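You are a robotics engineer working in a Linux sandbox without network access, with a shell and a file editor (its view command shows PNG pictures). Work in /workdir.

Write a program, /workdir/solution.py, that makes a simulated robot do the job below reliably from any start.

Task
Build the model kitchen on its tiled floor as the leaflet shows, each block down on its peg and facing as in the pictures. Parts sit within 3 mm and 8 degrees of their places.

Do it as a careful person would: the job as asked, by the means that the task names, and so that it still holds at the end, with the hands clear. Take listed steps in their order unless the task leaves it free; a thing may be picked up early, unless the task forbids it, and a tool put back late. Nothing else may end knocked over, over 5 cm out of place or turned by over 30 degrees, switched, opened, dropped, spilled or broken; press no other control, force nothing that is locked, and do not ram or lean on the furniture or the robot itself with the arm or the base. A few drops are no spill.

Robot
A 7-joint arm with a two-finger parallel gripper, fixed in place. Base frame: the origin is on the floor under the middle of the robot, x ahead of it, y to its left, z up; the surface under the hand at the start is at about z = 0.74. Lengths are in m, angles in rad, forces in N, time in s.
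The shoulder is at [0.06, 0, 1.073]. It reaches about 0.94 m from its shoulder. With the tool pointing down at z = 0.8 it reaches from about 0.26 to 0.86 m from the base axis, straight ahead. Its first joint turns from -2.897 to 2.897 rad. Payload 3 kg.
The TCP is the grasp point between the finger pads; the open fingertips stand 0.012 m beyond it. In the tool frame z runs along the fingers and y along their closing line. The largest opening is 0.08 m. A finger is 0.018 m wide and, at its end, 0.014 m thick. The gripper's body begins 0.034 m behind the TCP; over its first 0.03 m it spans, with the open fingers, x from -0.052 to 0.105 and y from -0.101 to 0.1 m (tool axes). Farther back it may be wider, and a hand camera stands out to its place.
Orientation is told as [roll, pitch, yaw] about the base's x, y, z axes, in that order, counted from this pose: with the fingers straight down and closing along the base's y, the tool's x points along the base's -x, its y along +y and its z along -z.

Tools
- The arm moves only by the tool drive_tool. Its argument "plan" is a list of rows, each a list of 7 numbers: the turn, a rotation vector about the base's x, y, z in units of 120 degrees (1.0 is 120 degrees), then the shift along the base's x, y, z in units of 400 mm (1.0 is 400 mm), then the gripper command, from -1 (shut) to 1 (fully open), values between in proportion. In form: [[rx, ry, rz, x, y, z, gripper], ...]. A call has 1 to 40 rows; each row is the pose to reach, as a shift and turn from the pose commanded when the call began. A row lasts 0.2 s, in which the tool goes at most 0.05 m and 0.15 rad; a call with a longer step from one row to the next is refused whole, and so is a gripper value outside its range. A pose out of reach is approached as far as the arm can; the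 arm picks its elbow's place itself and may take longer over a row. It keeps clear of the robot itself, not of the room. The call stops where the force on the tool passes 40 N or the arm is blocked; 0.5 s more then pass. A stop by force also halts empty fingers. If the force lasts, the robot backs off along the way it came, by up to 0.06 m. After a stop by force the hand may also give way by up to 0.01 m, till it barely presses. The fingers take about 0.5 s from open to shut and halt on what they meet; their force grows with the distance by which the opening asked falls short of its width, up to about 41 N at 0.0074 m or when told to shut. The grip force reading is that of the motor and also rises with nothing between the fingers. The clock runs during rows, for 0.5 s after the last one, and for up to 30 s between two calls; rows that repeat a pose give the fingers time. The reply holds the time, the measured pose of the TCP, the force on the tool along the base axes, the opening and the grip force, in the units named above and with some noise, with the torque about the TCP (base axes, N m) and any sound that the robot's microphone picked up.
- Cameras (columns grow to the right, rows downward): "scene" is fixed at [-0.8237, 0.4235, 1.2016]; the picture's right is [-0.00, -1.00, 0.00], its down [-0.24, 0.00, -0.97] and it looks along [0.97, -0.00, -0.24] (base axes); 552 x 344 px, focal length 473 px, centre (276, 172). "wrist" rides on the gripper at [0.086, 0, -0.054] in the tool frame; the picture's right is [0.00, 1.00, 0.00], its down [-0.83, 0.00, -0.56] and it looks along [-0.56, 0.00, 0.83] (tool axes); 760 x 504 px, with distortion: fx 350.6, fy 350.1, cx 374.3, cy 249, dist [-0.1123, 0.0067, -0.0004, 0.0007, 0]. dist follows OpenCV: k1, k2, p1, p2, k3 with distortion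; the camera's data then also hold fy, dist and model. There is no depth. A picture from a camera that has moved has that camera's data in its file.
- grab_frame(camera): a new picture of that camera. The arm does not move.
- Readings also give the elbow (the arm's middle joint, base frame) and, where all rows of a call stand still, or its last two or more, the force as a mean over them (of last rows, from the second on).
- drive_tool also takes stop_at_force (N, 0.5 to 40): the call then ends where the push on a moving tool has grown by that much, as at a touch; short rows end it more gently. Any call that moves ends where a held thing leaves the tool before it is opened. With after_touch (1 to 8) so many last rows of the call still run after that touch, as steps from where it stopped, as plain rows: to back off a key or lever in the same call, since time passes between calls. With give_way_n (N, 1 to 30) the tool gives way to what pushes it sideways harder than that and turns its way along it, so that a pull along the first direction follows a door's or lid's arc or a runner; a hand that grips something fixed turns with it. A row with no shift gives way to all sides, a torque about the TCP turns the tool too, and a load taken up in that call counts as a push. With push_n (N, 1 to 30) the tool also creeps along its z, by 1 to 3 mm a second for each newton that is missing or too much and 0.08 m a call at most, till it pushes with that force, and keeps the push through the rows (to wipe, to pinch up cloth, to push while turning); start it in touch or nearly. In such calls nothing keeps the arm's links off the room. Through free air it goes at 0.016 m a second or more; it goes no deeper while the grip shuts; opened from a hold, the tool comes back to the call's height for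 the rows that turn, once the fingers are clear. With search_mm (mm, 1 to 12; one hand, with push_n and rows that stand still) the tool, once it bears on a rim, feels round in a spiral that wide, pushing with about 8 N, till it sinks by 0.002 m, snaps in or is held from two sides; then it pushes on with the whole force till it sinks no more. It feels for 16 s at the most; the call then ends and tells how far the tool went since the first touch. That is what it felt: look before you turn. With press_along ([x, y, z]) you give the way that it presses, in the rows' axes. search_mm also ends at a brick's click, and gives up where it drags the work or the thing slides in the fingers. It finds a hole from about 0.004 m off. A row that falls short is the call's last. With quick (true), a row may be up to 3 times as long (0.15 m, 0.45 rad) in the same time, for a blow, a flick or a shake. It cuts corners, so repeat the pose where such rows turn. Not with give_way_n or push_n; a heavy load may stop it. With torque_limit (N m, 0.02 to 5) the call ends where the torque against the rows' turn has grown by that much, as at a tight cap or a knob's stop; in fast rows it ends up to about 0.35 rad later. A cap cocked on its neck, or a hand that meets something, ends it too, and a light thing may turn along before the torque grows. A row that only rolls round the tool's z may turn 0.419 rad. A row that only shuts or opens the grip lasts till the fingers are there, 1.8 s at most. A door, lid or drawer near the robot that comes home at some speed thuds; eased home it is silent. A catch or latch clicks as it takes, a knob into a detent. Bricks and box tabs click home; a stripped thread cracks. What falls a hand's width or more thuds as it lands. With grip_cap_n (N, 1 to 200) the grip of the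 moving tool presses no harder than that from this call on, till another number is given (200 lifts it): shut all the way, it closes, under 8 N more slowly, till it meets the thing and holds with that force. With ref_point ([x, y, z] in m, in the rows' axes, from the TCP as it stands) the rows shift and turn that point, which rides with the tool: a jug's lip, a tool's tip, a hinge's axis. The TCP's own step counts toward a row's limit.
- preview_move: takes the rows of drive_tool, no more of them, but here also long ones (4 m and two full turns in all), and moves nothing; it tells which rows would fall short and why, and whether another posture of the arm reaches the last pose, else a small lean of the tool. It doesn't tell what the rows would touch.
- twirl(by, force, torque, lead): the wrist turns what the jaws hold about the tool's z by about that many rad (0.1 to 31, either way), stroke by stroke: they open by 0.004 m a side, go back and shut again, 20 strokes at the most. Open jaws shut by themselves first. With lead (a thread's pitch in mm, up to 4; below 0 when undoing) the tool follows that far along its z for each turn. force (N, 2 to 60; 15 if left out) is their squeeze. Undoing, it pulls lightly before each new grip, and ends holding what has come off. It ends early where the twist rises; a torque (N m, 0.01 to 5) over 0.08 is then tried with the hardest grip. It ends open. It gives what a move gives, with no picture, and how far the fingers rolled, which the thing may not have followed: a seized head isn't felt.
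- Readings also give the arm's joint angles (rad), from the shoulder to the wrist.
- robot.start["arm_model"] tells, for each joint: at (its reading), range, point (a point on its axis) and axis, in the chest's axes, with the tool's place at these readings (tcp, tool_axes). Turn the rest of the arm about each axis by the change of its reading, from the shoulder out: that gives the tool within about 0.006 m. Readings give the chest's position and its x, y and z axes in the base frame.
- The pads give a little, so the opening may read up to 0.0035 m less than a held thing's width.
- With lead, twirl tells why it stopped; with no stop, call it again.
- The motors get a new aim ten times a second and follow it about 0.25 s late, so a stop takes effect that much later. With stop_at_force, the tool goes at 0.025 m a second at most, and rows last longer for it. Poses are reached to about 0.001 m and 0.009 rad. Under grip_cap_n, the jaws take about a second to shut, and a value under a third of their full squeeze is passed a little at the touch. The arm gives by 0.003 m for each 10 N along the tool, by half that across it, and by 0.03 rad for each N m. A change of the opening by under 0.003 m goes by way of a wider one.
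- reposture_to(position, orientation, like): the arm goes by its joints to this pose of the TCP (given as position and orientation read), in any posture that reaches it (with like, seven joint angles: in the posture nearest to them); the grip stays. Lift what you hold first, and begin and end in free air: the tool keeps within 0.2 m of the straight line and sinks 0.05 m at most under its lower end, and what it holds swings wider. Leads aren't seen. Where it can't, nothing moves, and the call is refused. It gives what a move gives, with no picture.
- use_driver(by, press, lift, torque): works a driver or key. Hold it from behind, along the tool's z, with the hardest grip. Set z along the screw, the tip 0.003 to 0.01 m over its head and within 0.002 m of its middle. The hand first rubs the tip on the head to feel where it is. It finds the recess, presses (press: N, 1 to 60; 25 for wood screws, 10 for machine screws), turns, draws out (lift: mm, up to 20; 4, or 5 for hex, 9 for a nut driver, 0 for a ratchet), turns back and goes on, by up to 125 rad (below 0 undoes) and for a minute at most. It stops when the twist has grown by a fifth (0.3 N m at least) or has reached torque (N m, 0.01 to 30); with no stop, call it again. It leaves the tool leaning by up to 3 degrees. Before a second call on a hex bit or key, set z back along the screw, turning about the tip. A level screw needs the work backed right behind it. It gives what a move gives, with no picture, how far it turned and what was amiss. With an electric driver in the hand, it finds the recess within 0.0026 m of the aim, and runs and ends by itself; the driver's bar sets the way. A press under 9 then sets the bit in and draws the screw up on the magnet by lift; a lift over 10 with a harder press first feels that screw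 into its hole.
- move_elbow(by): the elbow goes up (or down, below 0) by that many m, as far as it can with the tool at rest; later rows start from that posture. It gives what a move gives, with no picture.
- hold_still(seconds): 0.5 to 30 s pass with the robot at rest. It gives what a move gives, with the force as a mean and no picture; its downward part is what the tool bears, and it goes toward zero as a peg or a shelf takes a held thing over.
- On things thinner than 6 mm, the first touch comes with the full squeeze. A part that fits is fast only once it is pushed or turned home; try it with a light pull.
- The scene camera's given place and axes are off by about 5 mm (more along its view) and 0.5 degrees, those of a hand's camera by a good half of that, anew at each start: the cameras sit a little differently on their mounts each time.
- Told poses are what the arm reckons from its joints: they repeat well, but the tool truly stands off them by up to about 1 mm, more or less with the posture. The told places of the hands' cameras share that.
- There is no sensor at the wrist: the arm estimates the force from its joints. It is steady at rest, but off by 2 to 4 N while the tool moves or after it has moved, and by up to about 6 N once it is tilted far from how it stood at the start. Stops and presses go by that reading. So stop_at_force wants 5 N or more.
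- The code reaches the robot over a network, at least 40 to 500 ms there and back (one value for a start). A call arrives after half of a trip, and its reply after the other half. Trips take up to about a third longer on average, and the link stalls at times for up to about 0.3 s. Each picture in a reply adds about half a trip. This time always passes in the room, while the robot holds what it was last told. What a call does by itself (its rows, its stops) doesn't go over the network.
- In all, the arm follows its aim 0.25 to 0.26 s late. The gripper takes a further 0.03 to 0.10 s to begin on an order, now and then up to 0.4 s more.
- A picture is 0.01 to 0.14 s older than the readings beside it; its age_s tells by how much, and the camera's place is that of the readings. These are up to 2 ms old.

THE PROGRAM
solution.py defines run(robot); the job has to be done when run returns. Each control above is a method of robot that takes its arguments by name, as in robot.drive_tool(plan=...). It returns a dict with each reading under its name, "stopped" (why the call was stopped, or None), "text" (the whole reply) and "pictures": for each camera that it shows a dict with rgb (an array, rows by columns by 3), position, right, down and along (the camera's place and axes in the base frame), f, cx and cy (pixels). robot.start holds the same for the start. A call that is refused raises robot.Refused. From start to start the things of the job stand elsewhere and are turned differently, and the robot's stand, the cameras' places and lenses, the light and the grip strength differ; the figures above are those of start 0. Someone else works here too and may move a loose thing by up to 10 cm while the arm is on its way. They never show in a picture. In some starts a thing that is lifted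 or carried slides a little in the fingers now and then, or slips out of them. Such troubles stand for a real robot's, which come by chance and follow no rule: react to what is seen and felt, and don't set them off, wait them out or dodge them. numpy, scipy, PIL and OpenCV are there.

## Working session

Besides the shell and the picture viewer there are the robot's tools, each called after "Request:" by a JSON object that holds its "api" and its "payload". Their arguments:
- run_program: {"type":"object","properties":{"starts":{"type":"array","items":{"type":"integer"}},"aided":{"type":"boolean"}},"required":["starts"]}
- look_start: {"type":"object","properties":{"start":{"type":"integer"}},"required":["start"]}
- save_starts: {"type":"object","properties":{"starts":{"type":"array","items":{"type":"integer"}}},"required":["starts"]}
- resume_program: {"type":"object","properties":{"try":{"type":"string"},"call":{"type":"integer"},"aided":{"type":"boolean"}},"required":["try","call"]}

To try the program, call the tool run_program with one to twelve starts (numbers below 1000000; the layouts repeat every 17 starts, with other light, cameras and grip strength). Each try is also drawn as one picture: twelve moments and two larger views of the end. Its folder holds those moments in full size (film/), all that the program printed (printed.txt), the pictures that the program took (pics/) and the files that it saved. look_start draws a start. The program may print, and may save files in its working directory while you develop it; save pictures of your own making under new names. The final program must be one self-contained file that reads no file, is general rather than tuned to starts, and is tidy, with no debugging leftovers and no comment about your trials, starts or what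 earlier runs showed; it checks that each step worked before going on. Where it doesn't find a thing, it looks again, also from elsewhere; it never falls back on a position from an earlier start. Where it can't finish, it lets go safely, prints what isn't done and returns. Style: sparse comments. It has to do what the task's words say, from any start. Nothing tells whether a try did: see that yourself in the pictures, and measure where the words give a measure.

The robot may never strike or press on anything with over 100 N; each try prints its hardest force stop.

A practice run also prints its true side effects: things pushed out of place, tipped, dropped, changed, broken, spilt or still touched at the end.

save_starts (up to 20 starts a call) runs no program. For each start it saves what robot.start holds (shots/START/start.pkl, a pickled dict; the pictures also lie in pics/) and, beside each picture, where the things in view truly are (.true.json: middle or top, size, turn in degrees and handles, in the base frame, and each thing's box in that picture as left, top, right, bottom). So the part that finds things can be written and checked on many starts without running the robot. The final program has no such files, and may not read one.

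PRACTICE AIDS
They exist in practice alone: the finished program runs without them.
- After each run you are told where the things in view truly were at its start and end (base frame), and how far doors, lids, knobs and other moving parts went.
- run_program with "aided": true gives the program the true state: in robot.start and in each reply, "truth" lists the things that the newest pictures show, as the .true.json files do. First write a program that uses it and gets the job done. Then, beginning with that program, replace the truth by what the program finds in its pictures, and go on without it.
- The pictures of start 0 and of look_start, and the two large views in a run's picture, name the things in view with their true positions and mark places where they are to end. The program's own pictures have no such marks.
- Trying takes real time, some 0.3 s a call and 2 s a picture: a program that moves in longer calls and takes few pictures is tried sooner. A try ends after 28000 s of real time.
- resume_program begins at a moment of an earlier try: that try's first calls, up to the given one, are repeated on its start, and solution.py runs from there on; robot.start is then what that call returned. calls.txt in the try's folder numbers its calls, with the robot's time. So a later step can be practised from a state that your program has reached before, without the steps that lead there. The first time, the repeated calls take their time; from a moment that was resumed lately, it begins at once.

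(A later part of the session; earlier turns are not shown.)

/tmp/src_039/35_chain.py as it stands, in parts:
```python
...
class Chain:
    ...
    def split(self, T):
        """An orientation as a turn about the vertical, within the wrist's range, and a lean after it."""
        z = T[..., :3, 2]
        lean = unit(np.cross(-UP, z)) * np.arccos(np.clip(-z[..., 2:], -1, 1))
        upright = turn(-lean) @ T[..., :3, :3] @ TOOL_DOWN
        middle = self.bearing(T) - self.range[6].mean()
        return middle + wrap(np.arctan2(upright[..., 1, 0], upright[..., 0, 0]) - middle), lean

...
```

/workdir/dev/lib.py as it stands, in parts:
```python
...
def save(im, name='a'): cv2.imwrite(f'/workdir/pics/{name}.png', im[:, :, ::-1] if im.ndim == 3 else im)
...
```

Request:
{"api": "run_program", "payload": {"starts": [121,122,125,129,130,131,132,135,119,127], "aided": false}}

```text
start 121: the program ran to its end; ended at 1407 s after 687 calls; force stops 0; side effects: none; picture: runs/039_start121/film.png
truly, at the start (base frame, m): model floor middle [0.556, -0.066, 0.76], turned -91.0 degrees; wide drawer block middle [0.626, 0.426, 0.76], turned -169.0 degrees; hob worktop block middle [0.46, 0.275, 0.758], turned -146.0 degrees; splashback block middle [0.61, 0.162, 0.77], turned 160.0 degrees; cooker hood block middle [0.482, 0.364, 0.775], turned 24.0 degrees; low drawer block middle [0.431, 0.179, 0.767], turned 46.0 degrees; double oven block middle [0.797, 0.326, 0.782], turned 23.0 degrees; top cupboard block middle [0.631, 0.261, 0.772], turned 46.0 degrees; tall larder block middle [0.487, -0.305, 0.823], turned -71.0 degrees; low drawer block middle [0.419, 0.022, 0.765], turned 84.0 degrees; coffee machine block middle [0.722, 0.338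, 0.788], turned 30.0 degrees; top cupboard block middle [0.75, 0.219, 0.772], turned -65.0 degrees; tall larder block middle [0.672, -0.34, 0.823], turned -147.0 degrees; tall fridge block middle [0.546, -0.623, 0.76], turned 90.0 degrees; island unit block middle [0.741, -0.258, 0.778], turned -82.0 degrees; island unit block middle [0.561, -0.335, 0.778], turned -77.0 degrees
truly, at the end (base frame, m): model floor middle [0.556, -0.066, 0.76], turned -91.0 degrees; wide drawer block middle [0.618, -0.088, 0.794], turned -91.0 degrees; hob worktop block middle [0.618, -0.088, 0.825], turned -91.0 degrees; splashback block middle [0.63, -0.088, 0.847], turned -92.0 degrees; cooker hood block middle [0.626, -0.087, 0.886], turned -92.0 degrees; low drawer block middle [0.616, -0.145, 0.784], turned -91.0 degrees; double oven block middle [0.619, -0.031, 0.836], turned -92.0 degrees; top cupboard block middle [0.617, -0.145, 0.89], turned -90.0 degrees; tall larder block middle [0.621, 0.05, 0.838], turned -91.0 degrees; low drawer block middle [0.619, -0.031, 0.784], turned -92.0 degrees; coffee machine block middle [0.617, -0.146, 0.836], turned -91.0 degrees; top cupboard block middle [0.62, -0.031, 0.89], turned -92.0 degrees; tall larder block middle [0.615, -0.186, 0.838], turned -91.0 degrees; tall fridge block middle [0.62, 0.009, 0.838], turned -91.0 degrees; island unit block middle [0.507, -0.035, 0.793], turned -92.0 degrees; island unit block middle [0.508, 0.016, 0.793], turned -92.0 degrees
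Trying again: the scale is not where it was.
The kitchen is built.

start 122: the program ran to its end; ended at 1588 s after 804 calls; force stops 0; side effects: none; picture: runs/039_start122/film.png
truly, at the start (base frame, m): model floor middle [0.402, 0.232, 0.76], turned -45.0 degrees; wide drawer block middle [0.12, 0.311, 0.773], turned -45.0 degrees; hob worktop block middle [0.086, 0.458, 0.758], turned -170.0 degrees; splashback block middle [0.163, 0.438, 0.77], turned 42.0 degrees; cooker hood block middle [0.173, 0.693, 0.751], turned 64.0 degrees; low drawer block middle [0.324, 0.641, 0.759], turned 155.0 degrees; double oven block middle [0.385, 0.584, 0.778], turned -180.0 degrees; top cupboard block middle [0.157, 0.503, 0.772], turned 104.0 degrees; tall larder block middle [0.711, 0.237, 0.813], turned -133.0 degrees; low drawer block middle [0.221, 0.357, 0.769], turned 67.0 degrees; coffee machine block middle [0.105, 0.646, 0.76], turned -27.0 degrees; top cupboard block middle [0.319, 0.448, 0.772], turned 137.0 degrees; tall larder block middle [0.84, 0.122, 0.813], turned 0.0 degrees; tall fridge block middle [0.73, 0.04, 0.823], turned -59.0 degrees; island unit block middle [0.629, -0.096, 0.778], turned 31.0 degrees; island unit block middle [0.627, 0.248, 0.778], turned -65.0 degrees
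truly, at the end (base frame, m): model floor middle [0.402, 0.232, 0.76], turned -45.0 degrees; wide drawer block middle [0.46, 0.261, 0.794], turned -45.0 degrees; hob worktop block middle [0.46, 0.261, 0.825], turned -45.0 degrees; splashback block middle [0.469, 0.271, 0.847], turned -45.0 degrees; cooker hood block middle [0.466, 0.268, 0.886], turned -45.0 degrees; low drawer block middle [0.5, 0.221, 0.784], turned -45.0 degrees; double oven block middle [0.419, 0.301, 0.836], turned -45.0 degrees; top cupboard block middle [0.5, 0.221, 0.89], turned -45.0 degrees; tall larder block middle [0.362, 0.36, 0.838], turned -45.0 degrees; low drawer block middle [0.419, 0.302, 0.784], turned -45.0 degrees; coffee machine block middle [0.501, 0.221, 0.836], turned -45.0 degrees; top cupboard block middle [0.419, 0.301, 0.89], turned -45.0 degrees; tall larder block middle [0.529, 0.192, 0.838], turned -45.0 degrees; tall fridge block middle [0.391, 0.331, 0.838], turned -45.0 degrees; island unit block middle [0.381, 0.181, 0.793], turned -45.0 degrees; island unit block middle [0.309, 0.254, 0.793], turned -46.0 degrees
Trying again: the hob slipped out of the fingers.
Trying again: the oven slipped out of the fingers.
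Trying again: the island unit is not where it was.
The kitchen is built.

start 125: the program ran to its end; ended at 1464 s after 624 calls; force stops 0; side effects: none; picture: runs/039_start125/film.png
truly, at the start (base frame, m): model floor middle [0.42, 0.324, 0.76], turned 135.0 degrees; wide drawer block middle [0.131, 0.655, 0.779], turned -32.0 degrees; hob worktop block middle [0.088, 0.513, 0.758], turned -104.0 degrees; splashback block middle [0.448, 0.54, 0.77], turned -29.0 degrees; cooker hood block middle [0.265, 0.53, 0.775], turned 38.0 degrees; low drawer block middle [0.384, 0.59, 0.769], turned -81.0 degrees; double oven block middle [0.238, 0.446, 0.788], turned 177.0 degrees; top cupboard block middle [0.177, 0.485, 0.772], turned -96.0 degrees; tall larder block middle [0.637, 0.346, 0.823], turned 93.0 degrees; low drawer block middle [0.262, 0.779, 0.769], turned 160.0 degrees; coffee machine block middle [0.318, 0.735, 0.788], turned -44.0 degrees; top cupboard block middle [0.424, 0.659, 0.768], turned 51.0 degrees; tall larder block middle [0.618, 0.199, 0.823], turned 176.0 degrees; tall fridge block middle [0.797, 0.317, 0.813], turned -88.0 degrees; island unit block middle [0.65, 0.029, 0.778], turned -87.0 degrees; island unit block middle [0.843, 0.211, 0.778], turned -63.0 degrees
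truly, at the end (base frame, m): model floor middle [0.42, 0.324, 0.76], turned 135.0 degrees; wide drawer block middle [0.362, 0.295, 0.794], turned 134.0 degrees; hob worktop block middle [0.361, 0.295, 0.825], turned 134.0 degrees; splashback block middle [0.352, 0.286, 0.847], turned 134.0 degrees; cooker hood block middle [0.355, 0.289, 0.886], turned 134.0 degrees; low drawer block middle [0.402, 0.254, 0.784], turned 134.0 degrees; double oven block middle [0.403, 0.254, 0.836], turned 134.0 degrees; top cupboard block middle [0.403, 0.254, 0.89], turned 134.0 degrees; tall larder block middle [0.293, 0.364, 0.838], turned 134.0 degrees; low drawer block middle [0.321, 0.335, 0.784], turned 135.0 degrees; coffee machine block middle [0.322, 0.335, 0.836], turned 134.0 degrees; top cupboard block middle [0.322, 0.335, 0.89], turned 135.0 degrees; tall larder block middle [0.46, 0.196, 0.838], turned 135.0 degrees; tall fridge block middle [0.431, 0.225, 0.838], turned 135.0 degrees; island unit block middle [0.513, 0.302, 0.793], turned 135.0 degrees; island unit block middle [0.477, 0.338, 0.793], turned 135.0 degrees
The kitchen is built.

start 129: the program ran to its end; ended at 2342 s after 1100 calls; force stops 0; side effects: none; picture: runs/039_start129/film.png
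truly, at the start (base frame, m): model floor middle [0.472, 0.303, 0.76], turned -45.0 degrees; wide drawer block middle [0.245, 0.366, 0.779], turned -11.0 degrees; hob worktop block middle [0.289, 0.572, 0.758], turned 169.0 degrees; splashback block middle [0.108, 0.559, 0.77], turned 103.0 degrees; cooker hood block middle [0.271, 0.754, 0.773], turned -1.0 degrees; low drawer block middle [0.437, 0.535, 0.769], turned -139.0 degrees; double oven block middle [0.445, 0.645, 0.778], turned -127.0 degrees; top cupboard block middle [0.513, 0.564, 0.769], turned 147.0 degrees; tall larder block middle [0.78, 0.38, 0.813], turned -42.0 degrees; low drawer block middle [0.197, 0.639, 0.769], turned 165.0 degrees; coffee machine block middle [0.378, 0.75, 0.778], turned 173.0 degrees; top cupboard block middle [0.325, 0.443, 0.772], turned -163.0 degrees; tall larder block middle [0.751, 0.191, 0.823], turned 45.0 degrees; tall fridge block middle [0.835, 0.221, 0.823], turned -154.0 degrees; island unit block middle [0.875, 0.044, 0.774], turned -133.0 degrees; island unit block middle [0.644, 0.173, 0.778], turned -1.0 degrees
truly, at the end (base frame, m): model floor middle [0.472, 0.303, 0.76], turned -45.0 degrees; wide drawer block middle [0.531, 0.332, 0.794], turned -45.0 degrees; hob worktop block middle [0.36, 0.571, 0.756], turned -176.0 degrees; splashback block middle [0.108, 0.559, 0.77], turned 103.0 degrees; cooker hood block middle [0.271, 0.754, 0.773], turned -1.0 degrees; low drawer block middle [0.571, 0.292, 0.784], turned -45.0 degrees; double oven block middle [0.147, 0.699, 0.778], turned 105.0 degrees; top cupboard block middle [0.513, 0.564, 0.769], turned 147.0 degrees; tall larder block middle [0.78, 0.38, 0.813], turned -42.0 degrees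; low drawer block middle [0.49, 0.372, 0.784], turned -45.0 degrees; coffee machine block middle [0.378, 0.75, 0.778], turned 173.0 degrees; top cupboard block middle [0.325, 0.443, 0.772], turned -163.0 degrees; tall larder block middle [0.635, 0.367, 0.823], turned -165.0 degrees; tall fridge block middle [0.53, 0.472, 0.823], turned 105.0 degrees; island unit block middle [0.875, 0.044, 0.774], turned -133.0 degrees; island unit block middle [0.644, 0.173, 0.778], turned -1.0 degrees
Trying again: the low drawer slipped out of the fingers.
Trying again: the hob slipped out of the fingers.
Trying again: the hob did not go down.
Trying again: the hob did not go down.
Trying again: the hob lies otherwise than it seemed.
Trying again: the hob did not go down.
Trying again: the hob lies otherwise than it seemed.
Trying again: the hob did not go down.
Trying again: the hob did not go down.
Trying again: the hob lies otherwise than it seemed.
Trying again: the hob did not go down.
Trying again: the hob lies otherwise than it seemed.
Trying again: the hob lies otherwise than it seemed.
Trying again: the hob did not go down.
Trying again: the hob did not go down.
Trying again: the hob lies otherwise than it seemed.
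Trying again: the hob did not go down.
Trying again: the hob did not go down.
Trying again: the island top is no longer where it was.
Trying again: the hob did not go down.
Trying again: the hob lies otherwise than it seemed.
Trying again: the hob did not go down.
Trying again: the hob lies otherwise than it seemed.
Trying again: the hob did not go down.
Trying again: the hob did not go down.
Trying again: the hob slipped out of the fingers.
Stopped: too much went wrong. Not in place: hob, splashback, hood, oven, coffee machine, cupboard, cupboard, fridge, larder, larder, island unit, island unit, island unit, island top, tap, scale.

start 130: the program ran to its end; ended at 1750 s after 845 calls; force stops 0; side effects: none; picture: runs/039_start130/film.png
truly, at the start (base frame, m): model floor middle [0.402, 0.444, 0.76], turned -45.0 degrees; wide drawer block middle [0.218, 0.54, 0.779], turned 59.0 degrees; hob worktop block middle [0.151, 0.683, 0.758], turned -151.0 degrees; splashback block middle [0.29, 0.352, 0.76], turned -46.0 degrees; cooker hood block middle [0.024, 0.605, 0.765], turned 134.0 degrees; low drawer block middle [0.247, 0.638, 0.769], turned -20.0 degrees; double oven block middle [0.496, 0.589, 0.788], turned 177.0 degrees; top cupboard block middle [0.115, 0.762, 0.772], turned -119.0 degrees; tall larder block middle [0.741, 0.478, 0.81], turned -41.0 degrees; low drawer block middle [0.187, 0.788, 0.769], turned -23.0 degrees; coffee machine block middle [0.06, 0.716, 0.788], turned -163.0 degrees; top cupboard block middle [0.469, 0.694, 0.767], turned -72.0 degrees; tall larder block middle [0.574, 0.516, 0.823], turned 43.0 degrees; tall fridge block middle [0.885, 0.146, 0.76], turned -131.0 degrees; island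 unit block middle [0.652, 0.266, 0.778], turned -149.0 degrees; island unit block middle [0.802, 0.325, 0.778], turned -162.0 degrees
truly, at the end (base frame, m): model floor middle [0.402, 0.444, 0.76], turned -45.0 degrees; wide drawer block middle [0.46, 0.473, 0.794], turned -45.0 degrees; hob worktop block middle [0.46, 0.474, 0.825], turned -45.0 degrees; splashback block middle [0.469, 0.483, 0.847], turned -45.0 degrees; cooker hood block middle [0.467, 0.48, 0.886], turned -45.0 degrees; low drawer block middle [0.42, 0.513, 0.784], turned -45.0 degrees; double oven block middle [0.42, 0.513, 0.836], turned -45.0 degrees; top cupboard block middle [0.5, 0.434, 0.89], turned -45.0 degrees; tall larder block middle [0.529, 0.405, 0.838], turned -45.0 degrees; low drawer block middle [0.5, 0.434, 0.784], turned -45.0 degrees; coffee machine block middle [0.5, 0.434, 0.836], turned -45.0 degrees; top cupboard block middle [0.42, 0.513, 0.89], turned -45.0 degrees; tall larder block middle [0.361, 0.571, 0.838], turned -45.0 degrees; tall fridge block middle [0.39, 0.543, 0.838], turned -45.0 degrees; island unit block middle [0.345, 0.43, 0.793], turned -46.0 degrees; island unit block middle [0.381, 0.394, 0.793], turned -45.0 degrees
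Trying again: the hob slipped out of the fingers.
Trying again: the hood slipped out of the fingers.
Trying again: the hood slipped out of the fingers.
Trying again: the oven slipped out of the fingers.
Trying again: the coffee machine slipped out of the fingers.
Trying again: the coffee machine slipped out of the fingers.
Trying again: the fridge slipped out of the fingers.
The kitchen is built.

start 131: the program ran to its end; ended at 1745 s after 761 calls; force stops 0; side effects: none; picture: runs/039_start131/film.png
truly, at the start (base frame, m): model floor middle [0.366, 0.338, 0.76], turned -45.0 degrees; wide drawer block middle [0.158, 0.448, 0.779], turned -50.0 degrees; hob worktop block middle [0.006, 0.567, 0.758], turned -30.0 degrees; splashback block middle [0.148, 0.638, 0.77], turned -101.0 degrees; cooker hood block middle [0.366, 0.549, 0.775], turned 24.0 degrees; low drawer block middle [0.132, 0.73, 0.769], turned 97.0 degrees; double oven block middle [0.243, 0.638, 0.788], turned -161.0 degrees; top cupboard block middle [0.354, 0.709, 0.762], turned -178.0 degrees; tall larder block middle [0.619, 0.355, 0.823], turned 87.0 degrees; low drawer block middle [0.075, 0.475, 0.769], turned -56.0 degrees; coffee machine block middle [0.174, 0.526, 0.788], turned 5.0 degrees; top cupboard block middle [0.247, 0.78, 0.762], turned 41.0 degrees; tall larder block middle [0.659, 0.195, 0.823], turned 39.0 degrees; tall fridge block middle [0.646, 0.275, 0.823], turned 65.0 degrees; island unit block middle [0.745, 0.296, 0.768], turned 21.0 degrees; island unit block middle [0.53, 0.209, 0.778], turned 122.0 degrees
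truly, at the end (base frame, m): model floor middle [0.366, 0.338, 0.76], turned -45.0 degrees; wide drawer block middle [0.425, 0.367, 0.794], turned -45.0 degrees; hob worktop block middle [0.425, 0.367, 0.825], turned -45.0 degrees; splashback block middle [0.434, 0.376, 0.847], turned 135.0 degrees; cooker hood block middle [0.432, 0.373, 0.886], turned -44.0 degrees; low drawer block middle [0.465, 0.327, 0.784], turned -45.0 degrees; double oven block middle [0.385, 0.407, 0.836], turned -45.0 degrees; top cupboard block middle [0.385, 0.407, 0.89], turned -45.0 degrees; tall larder block middle [0.327, 0.466, 0.838], turned -45.0 degrees; low drawer block middle [0.385, 0.407, 0.784], turned -45.0 degrees; coffee machine block middle [0.465, 0.327, 0.836], turned -44.0 degrees; top cupboard block middle [0.466, 0.328, 0.89], turned -45.0 degrees; tall larder block middle [0.494, 0.299, 0.838], turned -45.0 degrees; tall fridge block middle [0.355, 0.436, 0.838], turned -45.0 degrees; island unit block middle [0.31, 0.324, 0.793], turned -45.0 degrees; island unit block middle [0.273, 0.36, 0.793], turned -45.0 degrees
Trying again: the wide drawer could not be reached.
Trying again: the cupboard slipped out of the fingers.
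Trying again: the cupboard slipped out of the fingers.
Trying again: the larder slipped out of the fingers.
The kitchen is built.

start 132: the program ran to its end; ended at 1237 s after 597 calls; force stops 0; side effects: none; picture: runs/039_start132/film.png
truly, at the start (base frame, m): model floor middle [0.435, 0.264, 0.76], turned -45.0 degrees; wide drawer block middle [0.248, 0.397, 0.779], turned -59.0 degrees; hob worktop block middle [0.211, 0.583, 0.758], turned 29.0 degrees; splashback block middle [0.294, 0.627, 0.77], turned 23.0 degrees; cooker hood block middle [0.347, 0.695, 0.765], turned -8.0 degrees; low drawer block middle [0.39, 0.497, 0.769], turned -34.0 degrees; double oven block middle [0.108, 0.657, 0.76], turned 53.0 degrees; top cupboard block middle [0.23, 0.729, 0.762], turned -128.0 degrees; tall larder block middle [0.681, 0.266, 0.823], turned 14.0 degrees; low drawer block middle [0.254, 0.492, 0.769], turned -133.0 degrees; coffee machine block middle [0.41, 0.641, 0.778], turned 10.0 degrees; top cupboard block middle [0.448, 0.467, 0.772], turned 19.0 degrees; tall larder block middle [0.528, 0.005, 0.823], turned -171.0 degrees; tall fridge block middle [0.758, 0.151, 0.823], turned 50.0 degrees; island unit block middle [0.719, 0.032, 0.778], turned 147.0 degrees; island unit block middle [0.866, 0.19, 0.768], turned -112.0 degrees
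truly, at the end (base frame, m): model floor middle [0.435, 0.264, 0.76], turned -45.0 degrees; wide drawer block middle [0.494, 0.294, 0.794], turned -45.0 degrees; hob worktop block middle [0.494, 0.294, 0.825], turned -45.0 degrees; splashback block middle [0.503, 0.303, 0.847], turned 136.0 degrees; cooker hood block middle [0.5, 0.301, 0.886], turned -44.0 degrees; low drawer block middle [0.453, 0.334, 0.784], turned -45.0 degrees; double oven block middle [0.453, 0.334, 0.836], turned -44.0 degrees; top cupboard block middle [0.533, 0.254, 0.89], turned -44.0 degrees; tall larder block middle [0.395, 0.391, 0.838], turned -45.0 degrees; low drawer block middle [0.534, 0.254, 0.784], turned -45.0 degrees; coffee machine block middle [0.533, 0.254, 0.836], turned -44.0 degrees; top cupboard block middle [0.452, 0.333, 0.89], turned -45.0 degrees; tall larder block middle [0.563, 0.225, 0.838], turned -45.0 degrees; tall fridge block middle [0.425, 0.363, 0.838], turned -45.0 degrees; island unit block middle [0.343, 0.286, 0.793], turned -46.0 degrees; island unit block middle [0.378, 0.25, 0.793], turned -45.0 degrees
The kitchen is built.

start 135: the program ran to its end; ended at 1454 s after 697 calls; force stops 0; side effects: none; picture: runs/039_start135/film.png
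truly, at the start (base frame, m): model floor middle [0.472, 0.303, 0.76], turned -45.0 degrees; wide drawer block middle [0.246, 0.375, 0.779], turned 37.0 degrees; hob worktop block middle [0.12, 0.503, 0.758], turned 157.0 degrees; splashback block middle [0.182, 0.459, 0.77], turned 72.0 degrees; cooker hood block middle [0.469, 0.638, 0.751], turned 128.0 degrees; low drawer block middle [0.385, 0.719, 0.759], turned 90.0 degrees; double oven block middle [0.316, 0.548, 0.788], turned -117.0 degrees; top cupboard block middle [0.162, 0.648, 0.769], turned 89.0 degrees; tall larder block middle [0.588, 0.087, 0.823], turned -47.0 degrees; low drawer block middle [0.405, 0.507, 0.769], turned -90.0 degrees; coffee machine block middle [0.316, 0.661, 0.788], turned 128.0 degrees; top cupboard block middle [0.225, 0.725, 0.767], turned -84.0 degrees; tall larder block middle [0.815, 0.012, 0.823], turned -101.0 degrees; tall fridge block middle [0.877, 0.238, 0.813], turned 2.0 degrees; island unit block middle [0.668, 0.322, 0.778], turned -93.0 degrees; island unit block middle [0.673, -0.03, 0.778], turned -109.0 degrees
truly, at the end (base frame, m): model floor middle [0.472, 0.303, 0.76], turned -45.0 degrees; wide drawer block middle [0.531, 0.332, 0.794], turned -45.0 degrees; hob worktop block middle [0.531, 0.332, 0.825], turned -45.0 degrees; splashback block middle [0.54, 0.341, 0.847], turned 135.0 degrees; cooker hood block middle [0.537, 0.339, 0.886], turned -45.0 degrees; low drawer block middle [0.571, 0.292, 0.784], turned -45.0 degrees; double oven block middle [0.49, 0.372, 0.836], turned -44.0 degrees; top cupboard block middle [0.49, 0.372, 0.89], turned -45.0 degrees; tall larder block middle [0.433, 0.43, 0.838], turned -45.0 degrees; low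 drawer block middle [0.49, 0.372, 0.784], turned -45.0 degrees; coffee machine block middle [0.571, 0.292, 0.836], turned -45.0 degrees; top cupboard block middle [0.572, 0.292, 0.89], turned -45.0 degrees; tall larder block middle [0.6, 0.262, 0.838], turned -45.0 degrees; tall fridge block middle [0.461, 0.401, 0.838], turned -45.0 degrees; island unit block middle [0.38, 0.325, 0.793], turned -46.0 degrees; island unit block middle [0.451, 0.252, 0.793], turned -45.0 degrees
Trying again: the splashback is no longer where it was.
Trying again: the coffee machine is not where it was.
Trying again: the island unit was not gripped as planned.
The kitchen is built.

start 119: the program ran to its end; ended at 2170 s after 908 calls; force stops 0; side effects: none; picture: runs/039_start119/film.png
truly, at the start (base frame, m): model floor middle [0.437, 0.338, 0.76], turned -45.0 degrees; wide drawer block middle [0.128, 0.647, 0.779], turned 165.0 degrees; hob worktop block middle [0.169, 0.429, 0.757], turned -75.0 degrees; splashback block middle [0.413, 0.72, 0.76], turned -111.0 degrees; cooker hood block middle [0.257, 0.742, 0.775], turned -52.0 degrees; low drawer block middle [0.346, 0.228, 0.765], turned -149.0 degrees; double oven block middle [0.334, 0.784, 0.778], turned 89.0 degrees; top cupboard block middle [0.194, 0.725, 0.772], turned -27.0 degrees; tall larder block middle [0.639, 0.094, 0.823], turned -76.0 degrees; low drawer block middle [0.24, 0.489, 0.769], turned -178.0 degrees; coffee machine block middle [0.319, 0.506, 0.788], turned 33.0 degrees; top cupboard block middle [0.442, 0.561, 0.772], turned -171.0 degrees; tall larder block middle [0.713, 0.059, 0.823], turned 73.0 degrees; tall fridge block middle [0.626, -0.019, 0.823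], turned -149.0 degrees; island unit block middle [0.762, -0.005, 0.774], turned -45.0 degrees; island unit block middle [0.866, 0.232, 0.773], turned 122.0 degrees
truly, at the end (base frame, m): model floor middle [0.437, 0.338, 0.76], turned -45.0 degrees; wide drawer block middle [0.495, 0.367, 0.794], turned -42.0 degrees; hob worktop block middle [0.496, 0.368, 0.825], turned -42.0 degrees; splashback block middle [0.504, 0.377, 0.847], turned 138.0 degrees; cooker hood block middle [0.502, 0.374, 0.886], turned -43.0 degrees; low drawer block middle [0.536, 0.327, 0.784], turned -45.0 degrees; double oven block middle [0.456, 0.408, 0.836], turned -45.0 degrees; top cupboard block middle [0.537, 0.328, 0.89], turned -45.0 degrees; tall larder block middle [0.397, 0.466, 0.838], turned -45.0 degrees; low drawer block middle [0.455, 0.408, 0.784], turned -45.0 degrees; coffee machine block middle [0.536, 0.327, 0.836], turned -45.0 degrees; top cupboard block middle [0.456, 0.409, 0.89], turned -45.0 degrees; tall larder block middle [0.565, 0.299, 0.838], turned -45.0 degrees; tall fridge block middle [0.426, 0.437, 0.838], turned -45.0 degrees; island unit block middle [0.417, 0.288, 0.793], turned -45.0 degrees; island unit block middle [0.381, 0.324, 0.793], turned -45.0 degrees
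Trying again: the low drawer slipped out of the fingers.
Trying again: the oven slipped out of the fingers.
Trying again: the island unit was not gripped as planned.
Trying again: the island unit slipped out of the fingers.
Trying again: the island unit slipped out of the fingers.
The kitchen is built.

start 127: the program ran to its end; ended at 1393 s after 544 calls; force stops 0; side effects: none; picture: runs/039_start127/film.png
truly, at the start (base frame, m): model floor middle [0.402, 0.303, 0.76], turned -45.0 degrees; wide drawer block middle [0.088, 0.549, 0.779], turned 120.0 degrees; hob worktop block middle [0.223, 0.474, 0.758], turned -59.0 degrees; splashback block middle [0.07, 0.408, 0.747], turned 154.0 degrees; cooker hood block middle [0.101, 0.671, 0.771], turned 147.0 degrees; low drawer block middle [0.202, 0.297, 0.759], turned 45.0 degrees; double oven block middle [0.114, 0.744, 0.76], turned -25.0 degrees; top cupboard block middle [0.304, 0.755, 0.762], turned -73.0 degrees; tall larder block middle [0.583, 0.08, 0.823], turned -155.0 degrees; low drawer block middle [0.343, 0.545, 0.769], turned -106.0 degrees; coffee machine block middle [0.198, 0.775, 0.778], turned -108.0 degrees; top cupboard block middle [0.197, 0.388, 0.772], turned 144.0 degrees; tall larder block middle [0.675, 0.163, 0.823], turned -52.0 degrees; tall fridge block middle [0.663, -0.033, 0.823], turned 9.0 degrees; island unit block middle [0.775, 0.129, 0.778], turned -70.0 degrees; island unit block middle [0.697, 0.06, 0.778], turned 89.0 degrees
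truly, at the end (base frame, m): model floor middle [0.402, 0.303, 0.76], turned -45.0 degrees; wide drawer block middle [0.46, 0.332, 0.794], turned -45.0 degrees; hob worktop block middle [0.46, 0.332, 0.825], turned -45.0 degrees; splashback block middle [0.469, 0.341, 0.847], turned 135.0 degrees; cooker hood block middle [0.466, 0.339, 0.886], turned -45.0 degrees; low drawer block middle [0.501, 0.292, 0.784], turned -45.0 degrees; double oven block middle [0.42, 0.372, 0.836], turned -45.0 degrees; top cupboard block middle [0.415, 0.745, 0.764], turned 82.0 degrees; tall larder block middle [0.583, 0.08, 0.823], turned -155.0 degrees; low drawer block middle [0.42, 0.372, 0.784], turned -45.0 degrees; coffee machine block middle [0.501, 0.292, 0.836], turned -45.0 degrees; top cupboard block middle [0.42, 0.373, 0.89], turned -45.0 degrees; tall larder block middle [0.675, 0.163, 0.823], turned -52.0 degrees; tall fridge block middle [0.663, -0.033, 0.823], turned 9.0 degrees; island unit block middle [0.775, 0.129, 0.778], turned -70.0 degrees; island unit block middle [0.697, 0.06, 0.778], turned 89.0 degrees
Trying again: the hood slipped out of the fingers.
Trying again: the oven slipped out of the fingers.
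Trying again: the cupboard slipped out of the fingers.
Stopped: the cupboard was not found. Not in place: cupboard, fridge, larder, larder, island unit, island unit, island unit, island top, tap, scale.
```

```bash
md5sum /workdir/solution.py; cd /workdir; for s in 121 122 125 130 131 132 135 119 129 127; do echo -n "$s: "; ls runs/039_start$s/film | tail -3 | tr '\n' ' '; ls runs/039_start$s/pics | grep -v json | tail -2 | tr '\n' ' '; echo; done
```

```text
2c6504ba080377d11ed63db81c586bc6  /workdir/solution.py
121: 09_1071s.png 10_1261s.png 11_1407s.png 738_wrist.png 741_wrist.png 
122: 09_1178s.png 10_1382s.png 11_1588s.png 856_wrist.png 859_wrist.png 
125: 09_1073s.png 10_1259s.png 11_1464s.png 676_wrist.png 678_wrist.png 
130: 09_1254s.png 10_1548s.png 11_1750s.png 903_wrist.png 905_wrist.png 
131: 09_1326s.png 10_1554s.png 11_1745s.png 815_wrist.png 818_wrist.png 
132: 09_948s.png 10_1110s.png 11_1237s.png 644_wrist.png 648_wrist.png 
135: 09_1083s.png 10_1273s.png 11_1454s.png 750_wrist.png 752_wrist.png 
119: 09_1502s.png 10_1854s.png 11_2170s.png 967_wrist.png 969_wrist.png 
129: 09_1668s.png 10_1945s.png 11_2342s.png 989_wrist.png 997_wrist.png 
127: 09_1045s.png 10_1163s.png 11_1393s.png 595_wrist.png 597_wrist.png 
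```

```bash
cd /workdir; python3 - <<'E'
from PIL import Image, ImageDraw
import glob
ss=[121,122,125,130,131,132,135,119]
W,H=570,378
out=Image.new('RGB',(W*3,H*3))
for i,s in enumerate(ss):
    f=sorted(glob.glob(f'runs/039_start{s}/pics/*_wrist.png'),key=lambda p:int(p.split('/')[-1].split('_')[0]))[-1]
    im=Image.open(f).convert('RGB').resize((W,H))
    ImageDraw.Draw(im).text((5,5),str(s),fill=(255,0,0))
    out.paste(im,((i%3)*W,(i//3)*H))
out.save('pics/final_ends.png')
print(Image.open(sorted(glob.glob('runs/039_start121/film/*'))[-1]).size)
E
ls runs/039_start121/ runs/039_start121/film; tail -15 runs/039_start129/printed.txt; echo ----; tail -15 runs/039_start127/printed.txt
```

```text
(640, 400)
runs/039_start121/:
calls.txt
film
film.png
pics
printed.txt
solution.py

runs/039_start121/film:
00_0s.png
01_43s.png
02_121s.png
03_162s.png
04_237s.png
05_340s.png
06_477s.png
07_661s.png
08_912s.png
09_1071s.png
10_1261s.png
11_1407s.png
Trying again: the hob lies otherwise than it seemed.
Trying again: the hob did not go down.
Trying again: the hob did not go down.
Trying again: the hob lies otherwise than it seemed.
Trying again: the hob did not go down.
Trying again: the hob did not go down.
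Trying again: the island top is no longer where it was.
Trying again: the hob did not go down.
Trying again: the hob lies otherwise than it seemed.
Trying again: the hob did not go down.
Trying again: the hob lies otherwise than it seemed.
Trying again: the hob did not go down.
Trying again: the hob did not go down.
Trying again: the hob slipped out of the fingers.
Stopped: too much went wrong. Not in place: hob, splashback, hood, oven, coffee machine, cupboard, cupboard, fridge, larder, larder, island unit, island unit, island unit, island top, tap, scale.
----
Trying again: the hood slipped out of the fingers.
Trying again: the oven slipped out of the fingers.
Trying again: the cupboard slipped out of the fingers.
Stopped: the cupboard was not found. Not in place: cupboard, fridge, larder, larder, island unit, island unit, island unit, island top, tap, scale.
```

View /workdir/pics/final_ends.png

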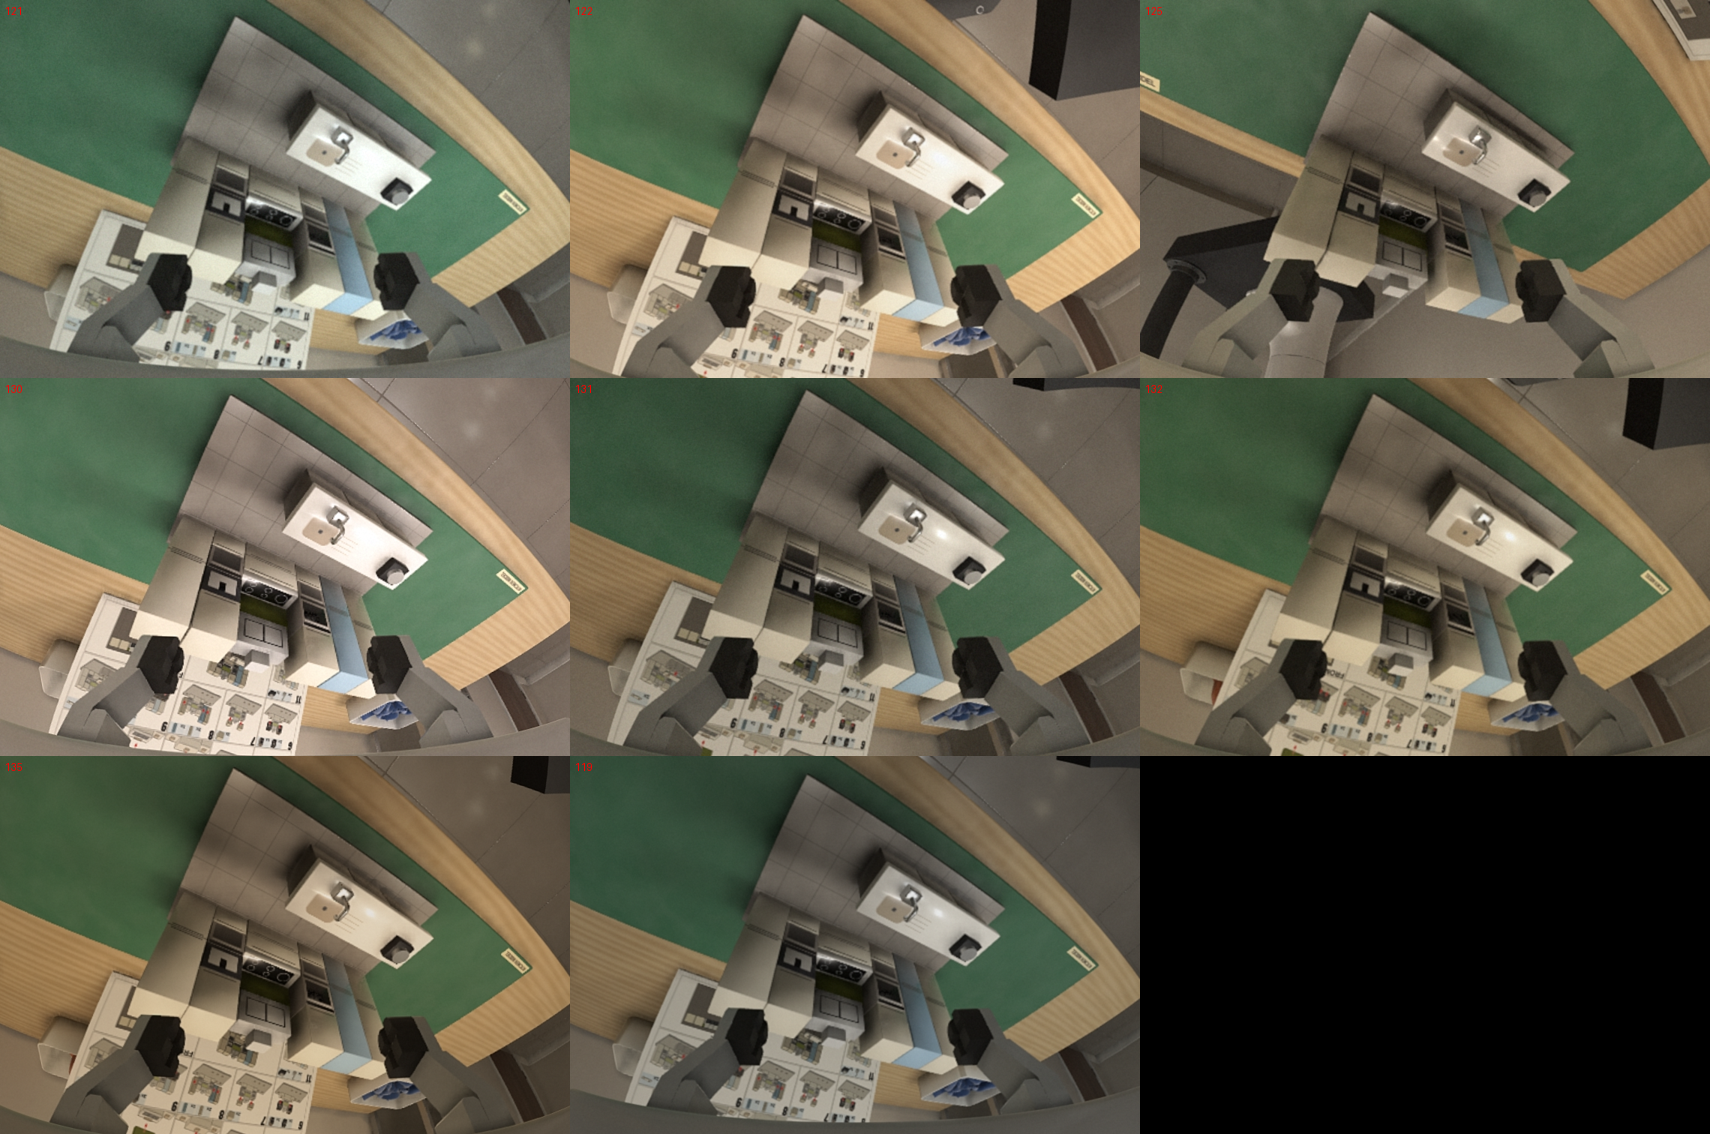

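View /workdir/runs/039_start129/film.png

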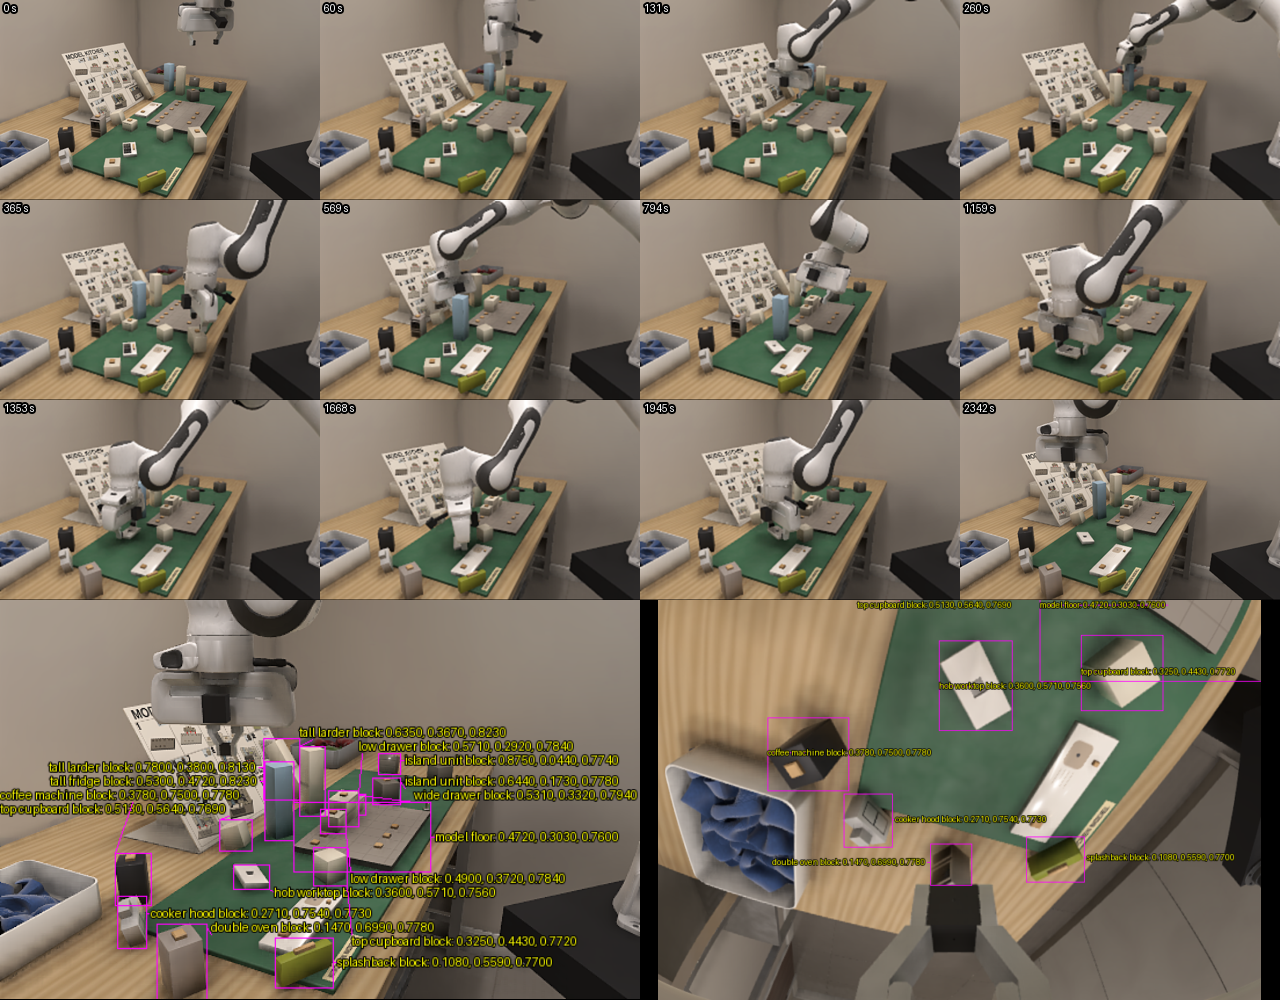

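View /workdir/runs/039_start127/film.png

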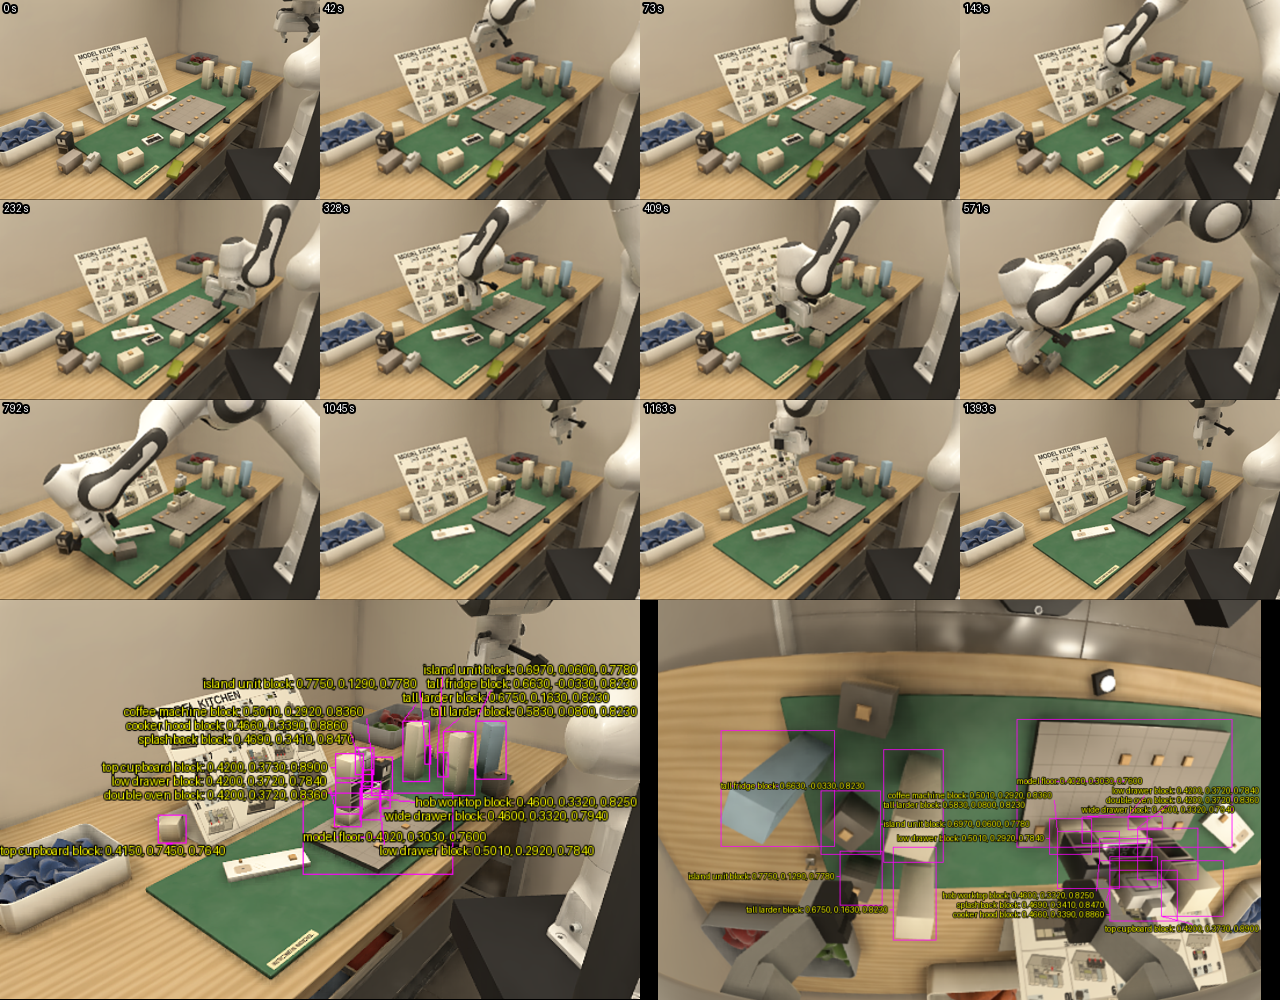

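```bash
cd /workdir; for s in 121 122 125 130 131 132 135 119 129 127; do echo "$s: slips $(grep -c slipped runs/039_start$s/printed.txt) | $(tail -1 runs/039_start$s/printed.txt | cut -c1-80)"; done; cmp solution.py runs/039_start121/solution.py && echo same
```

```text
121: slips 0 | The kitchen is built.
122: slips 2 | The kitchen is built.
125: slips 0 | The kitchen is built.
130: slips 7 | The kitchen is built.
131: slips 3 | The kitchen is built.
132: slips 0 | The kitchen is built.
135: slips 0 | The kitchen is built.
119: slips 4 | The kitchen is built.
129: slips 3 | Stopped: too much went wrong. Not in place: hob, splashback, hood, oven, coffee 
127: slips 3 | Stopped: the cupboard was not found. Not in place: cupboard, fridge, larder, lar
same
```

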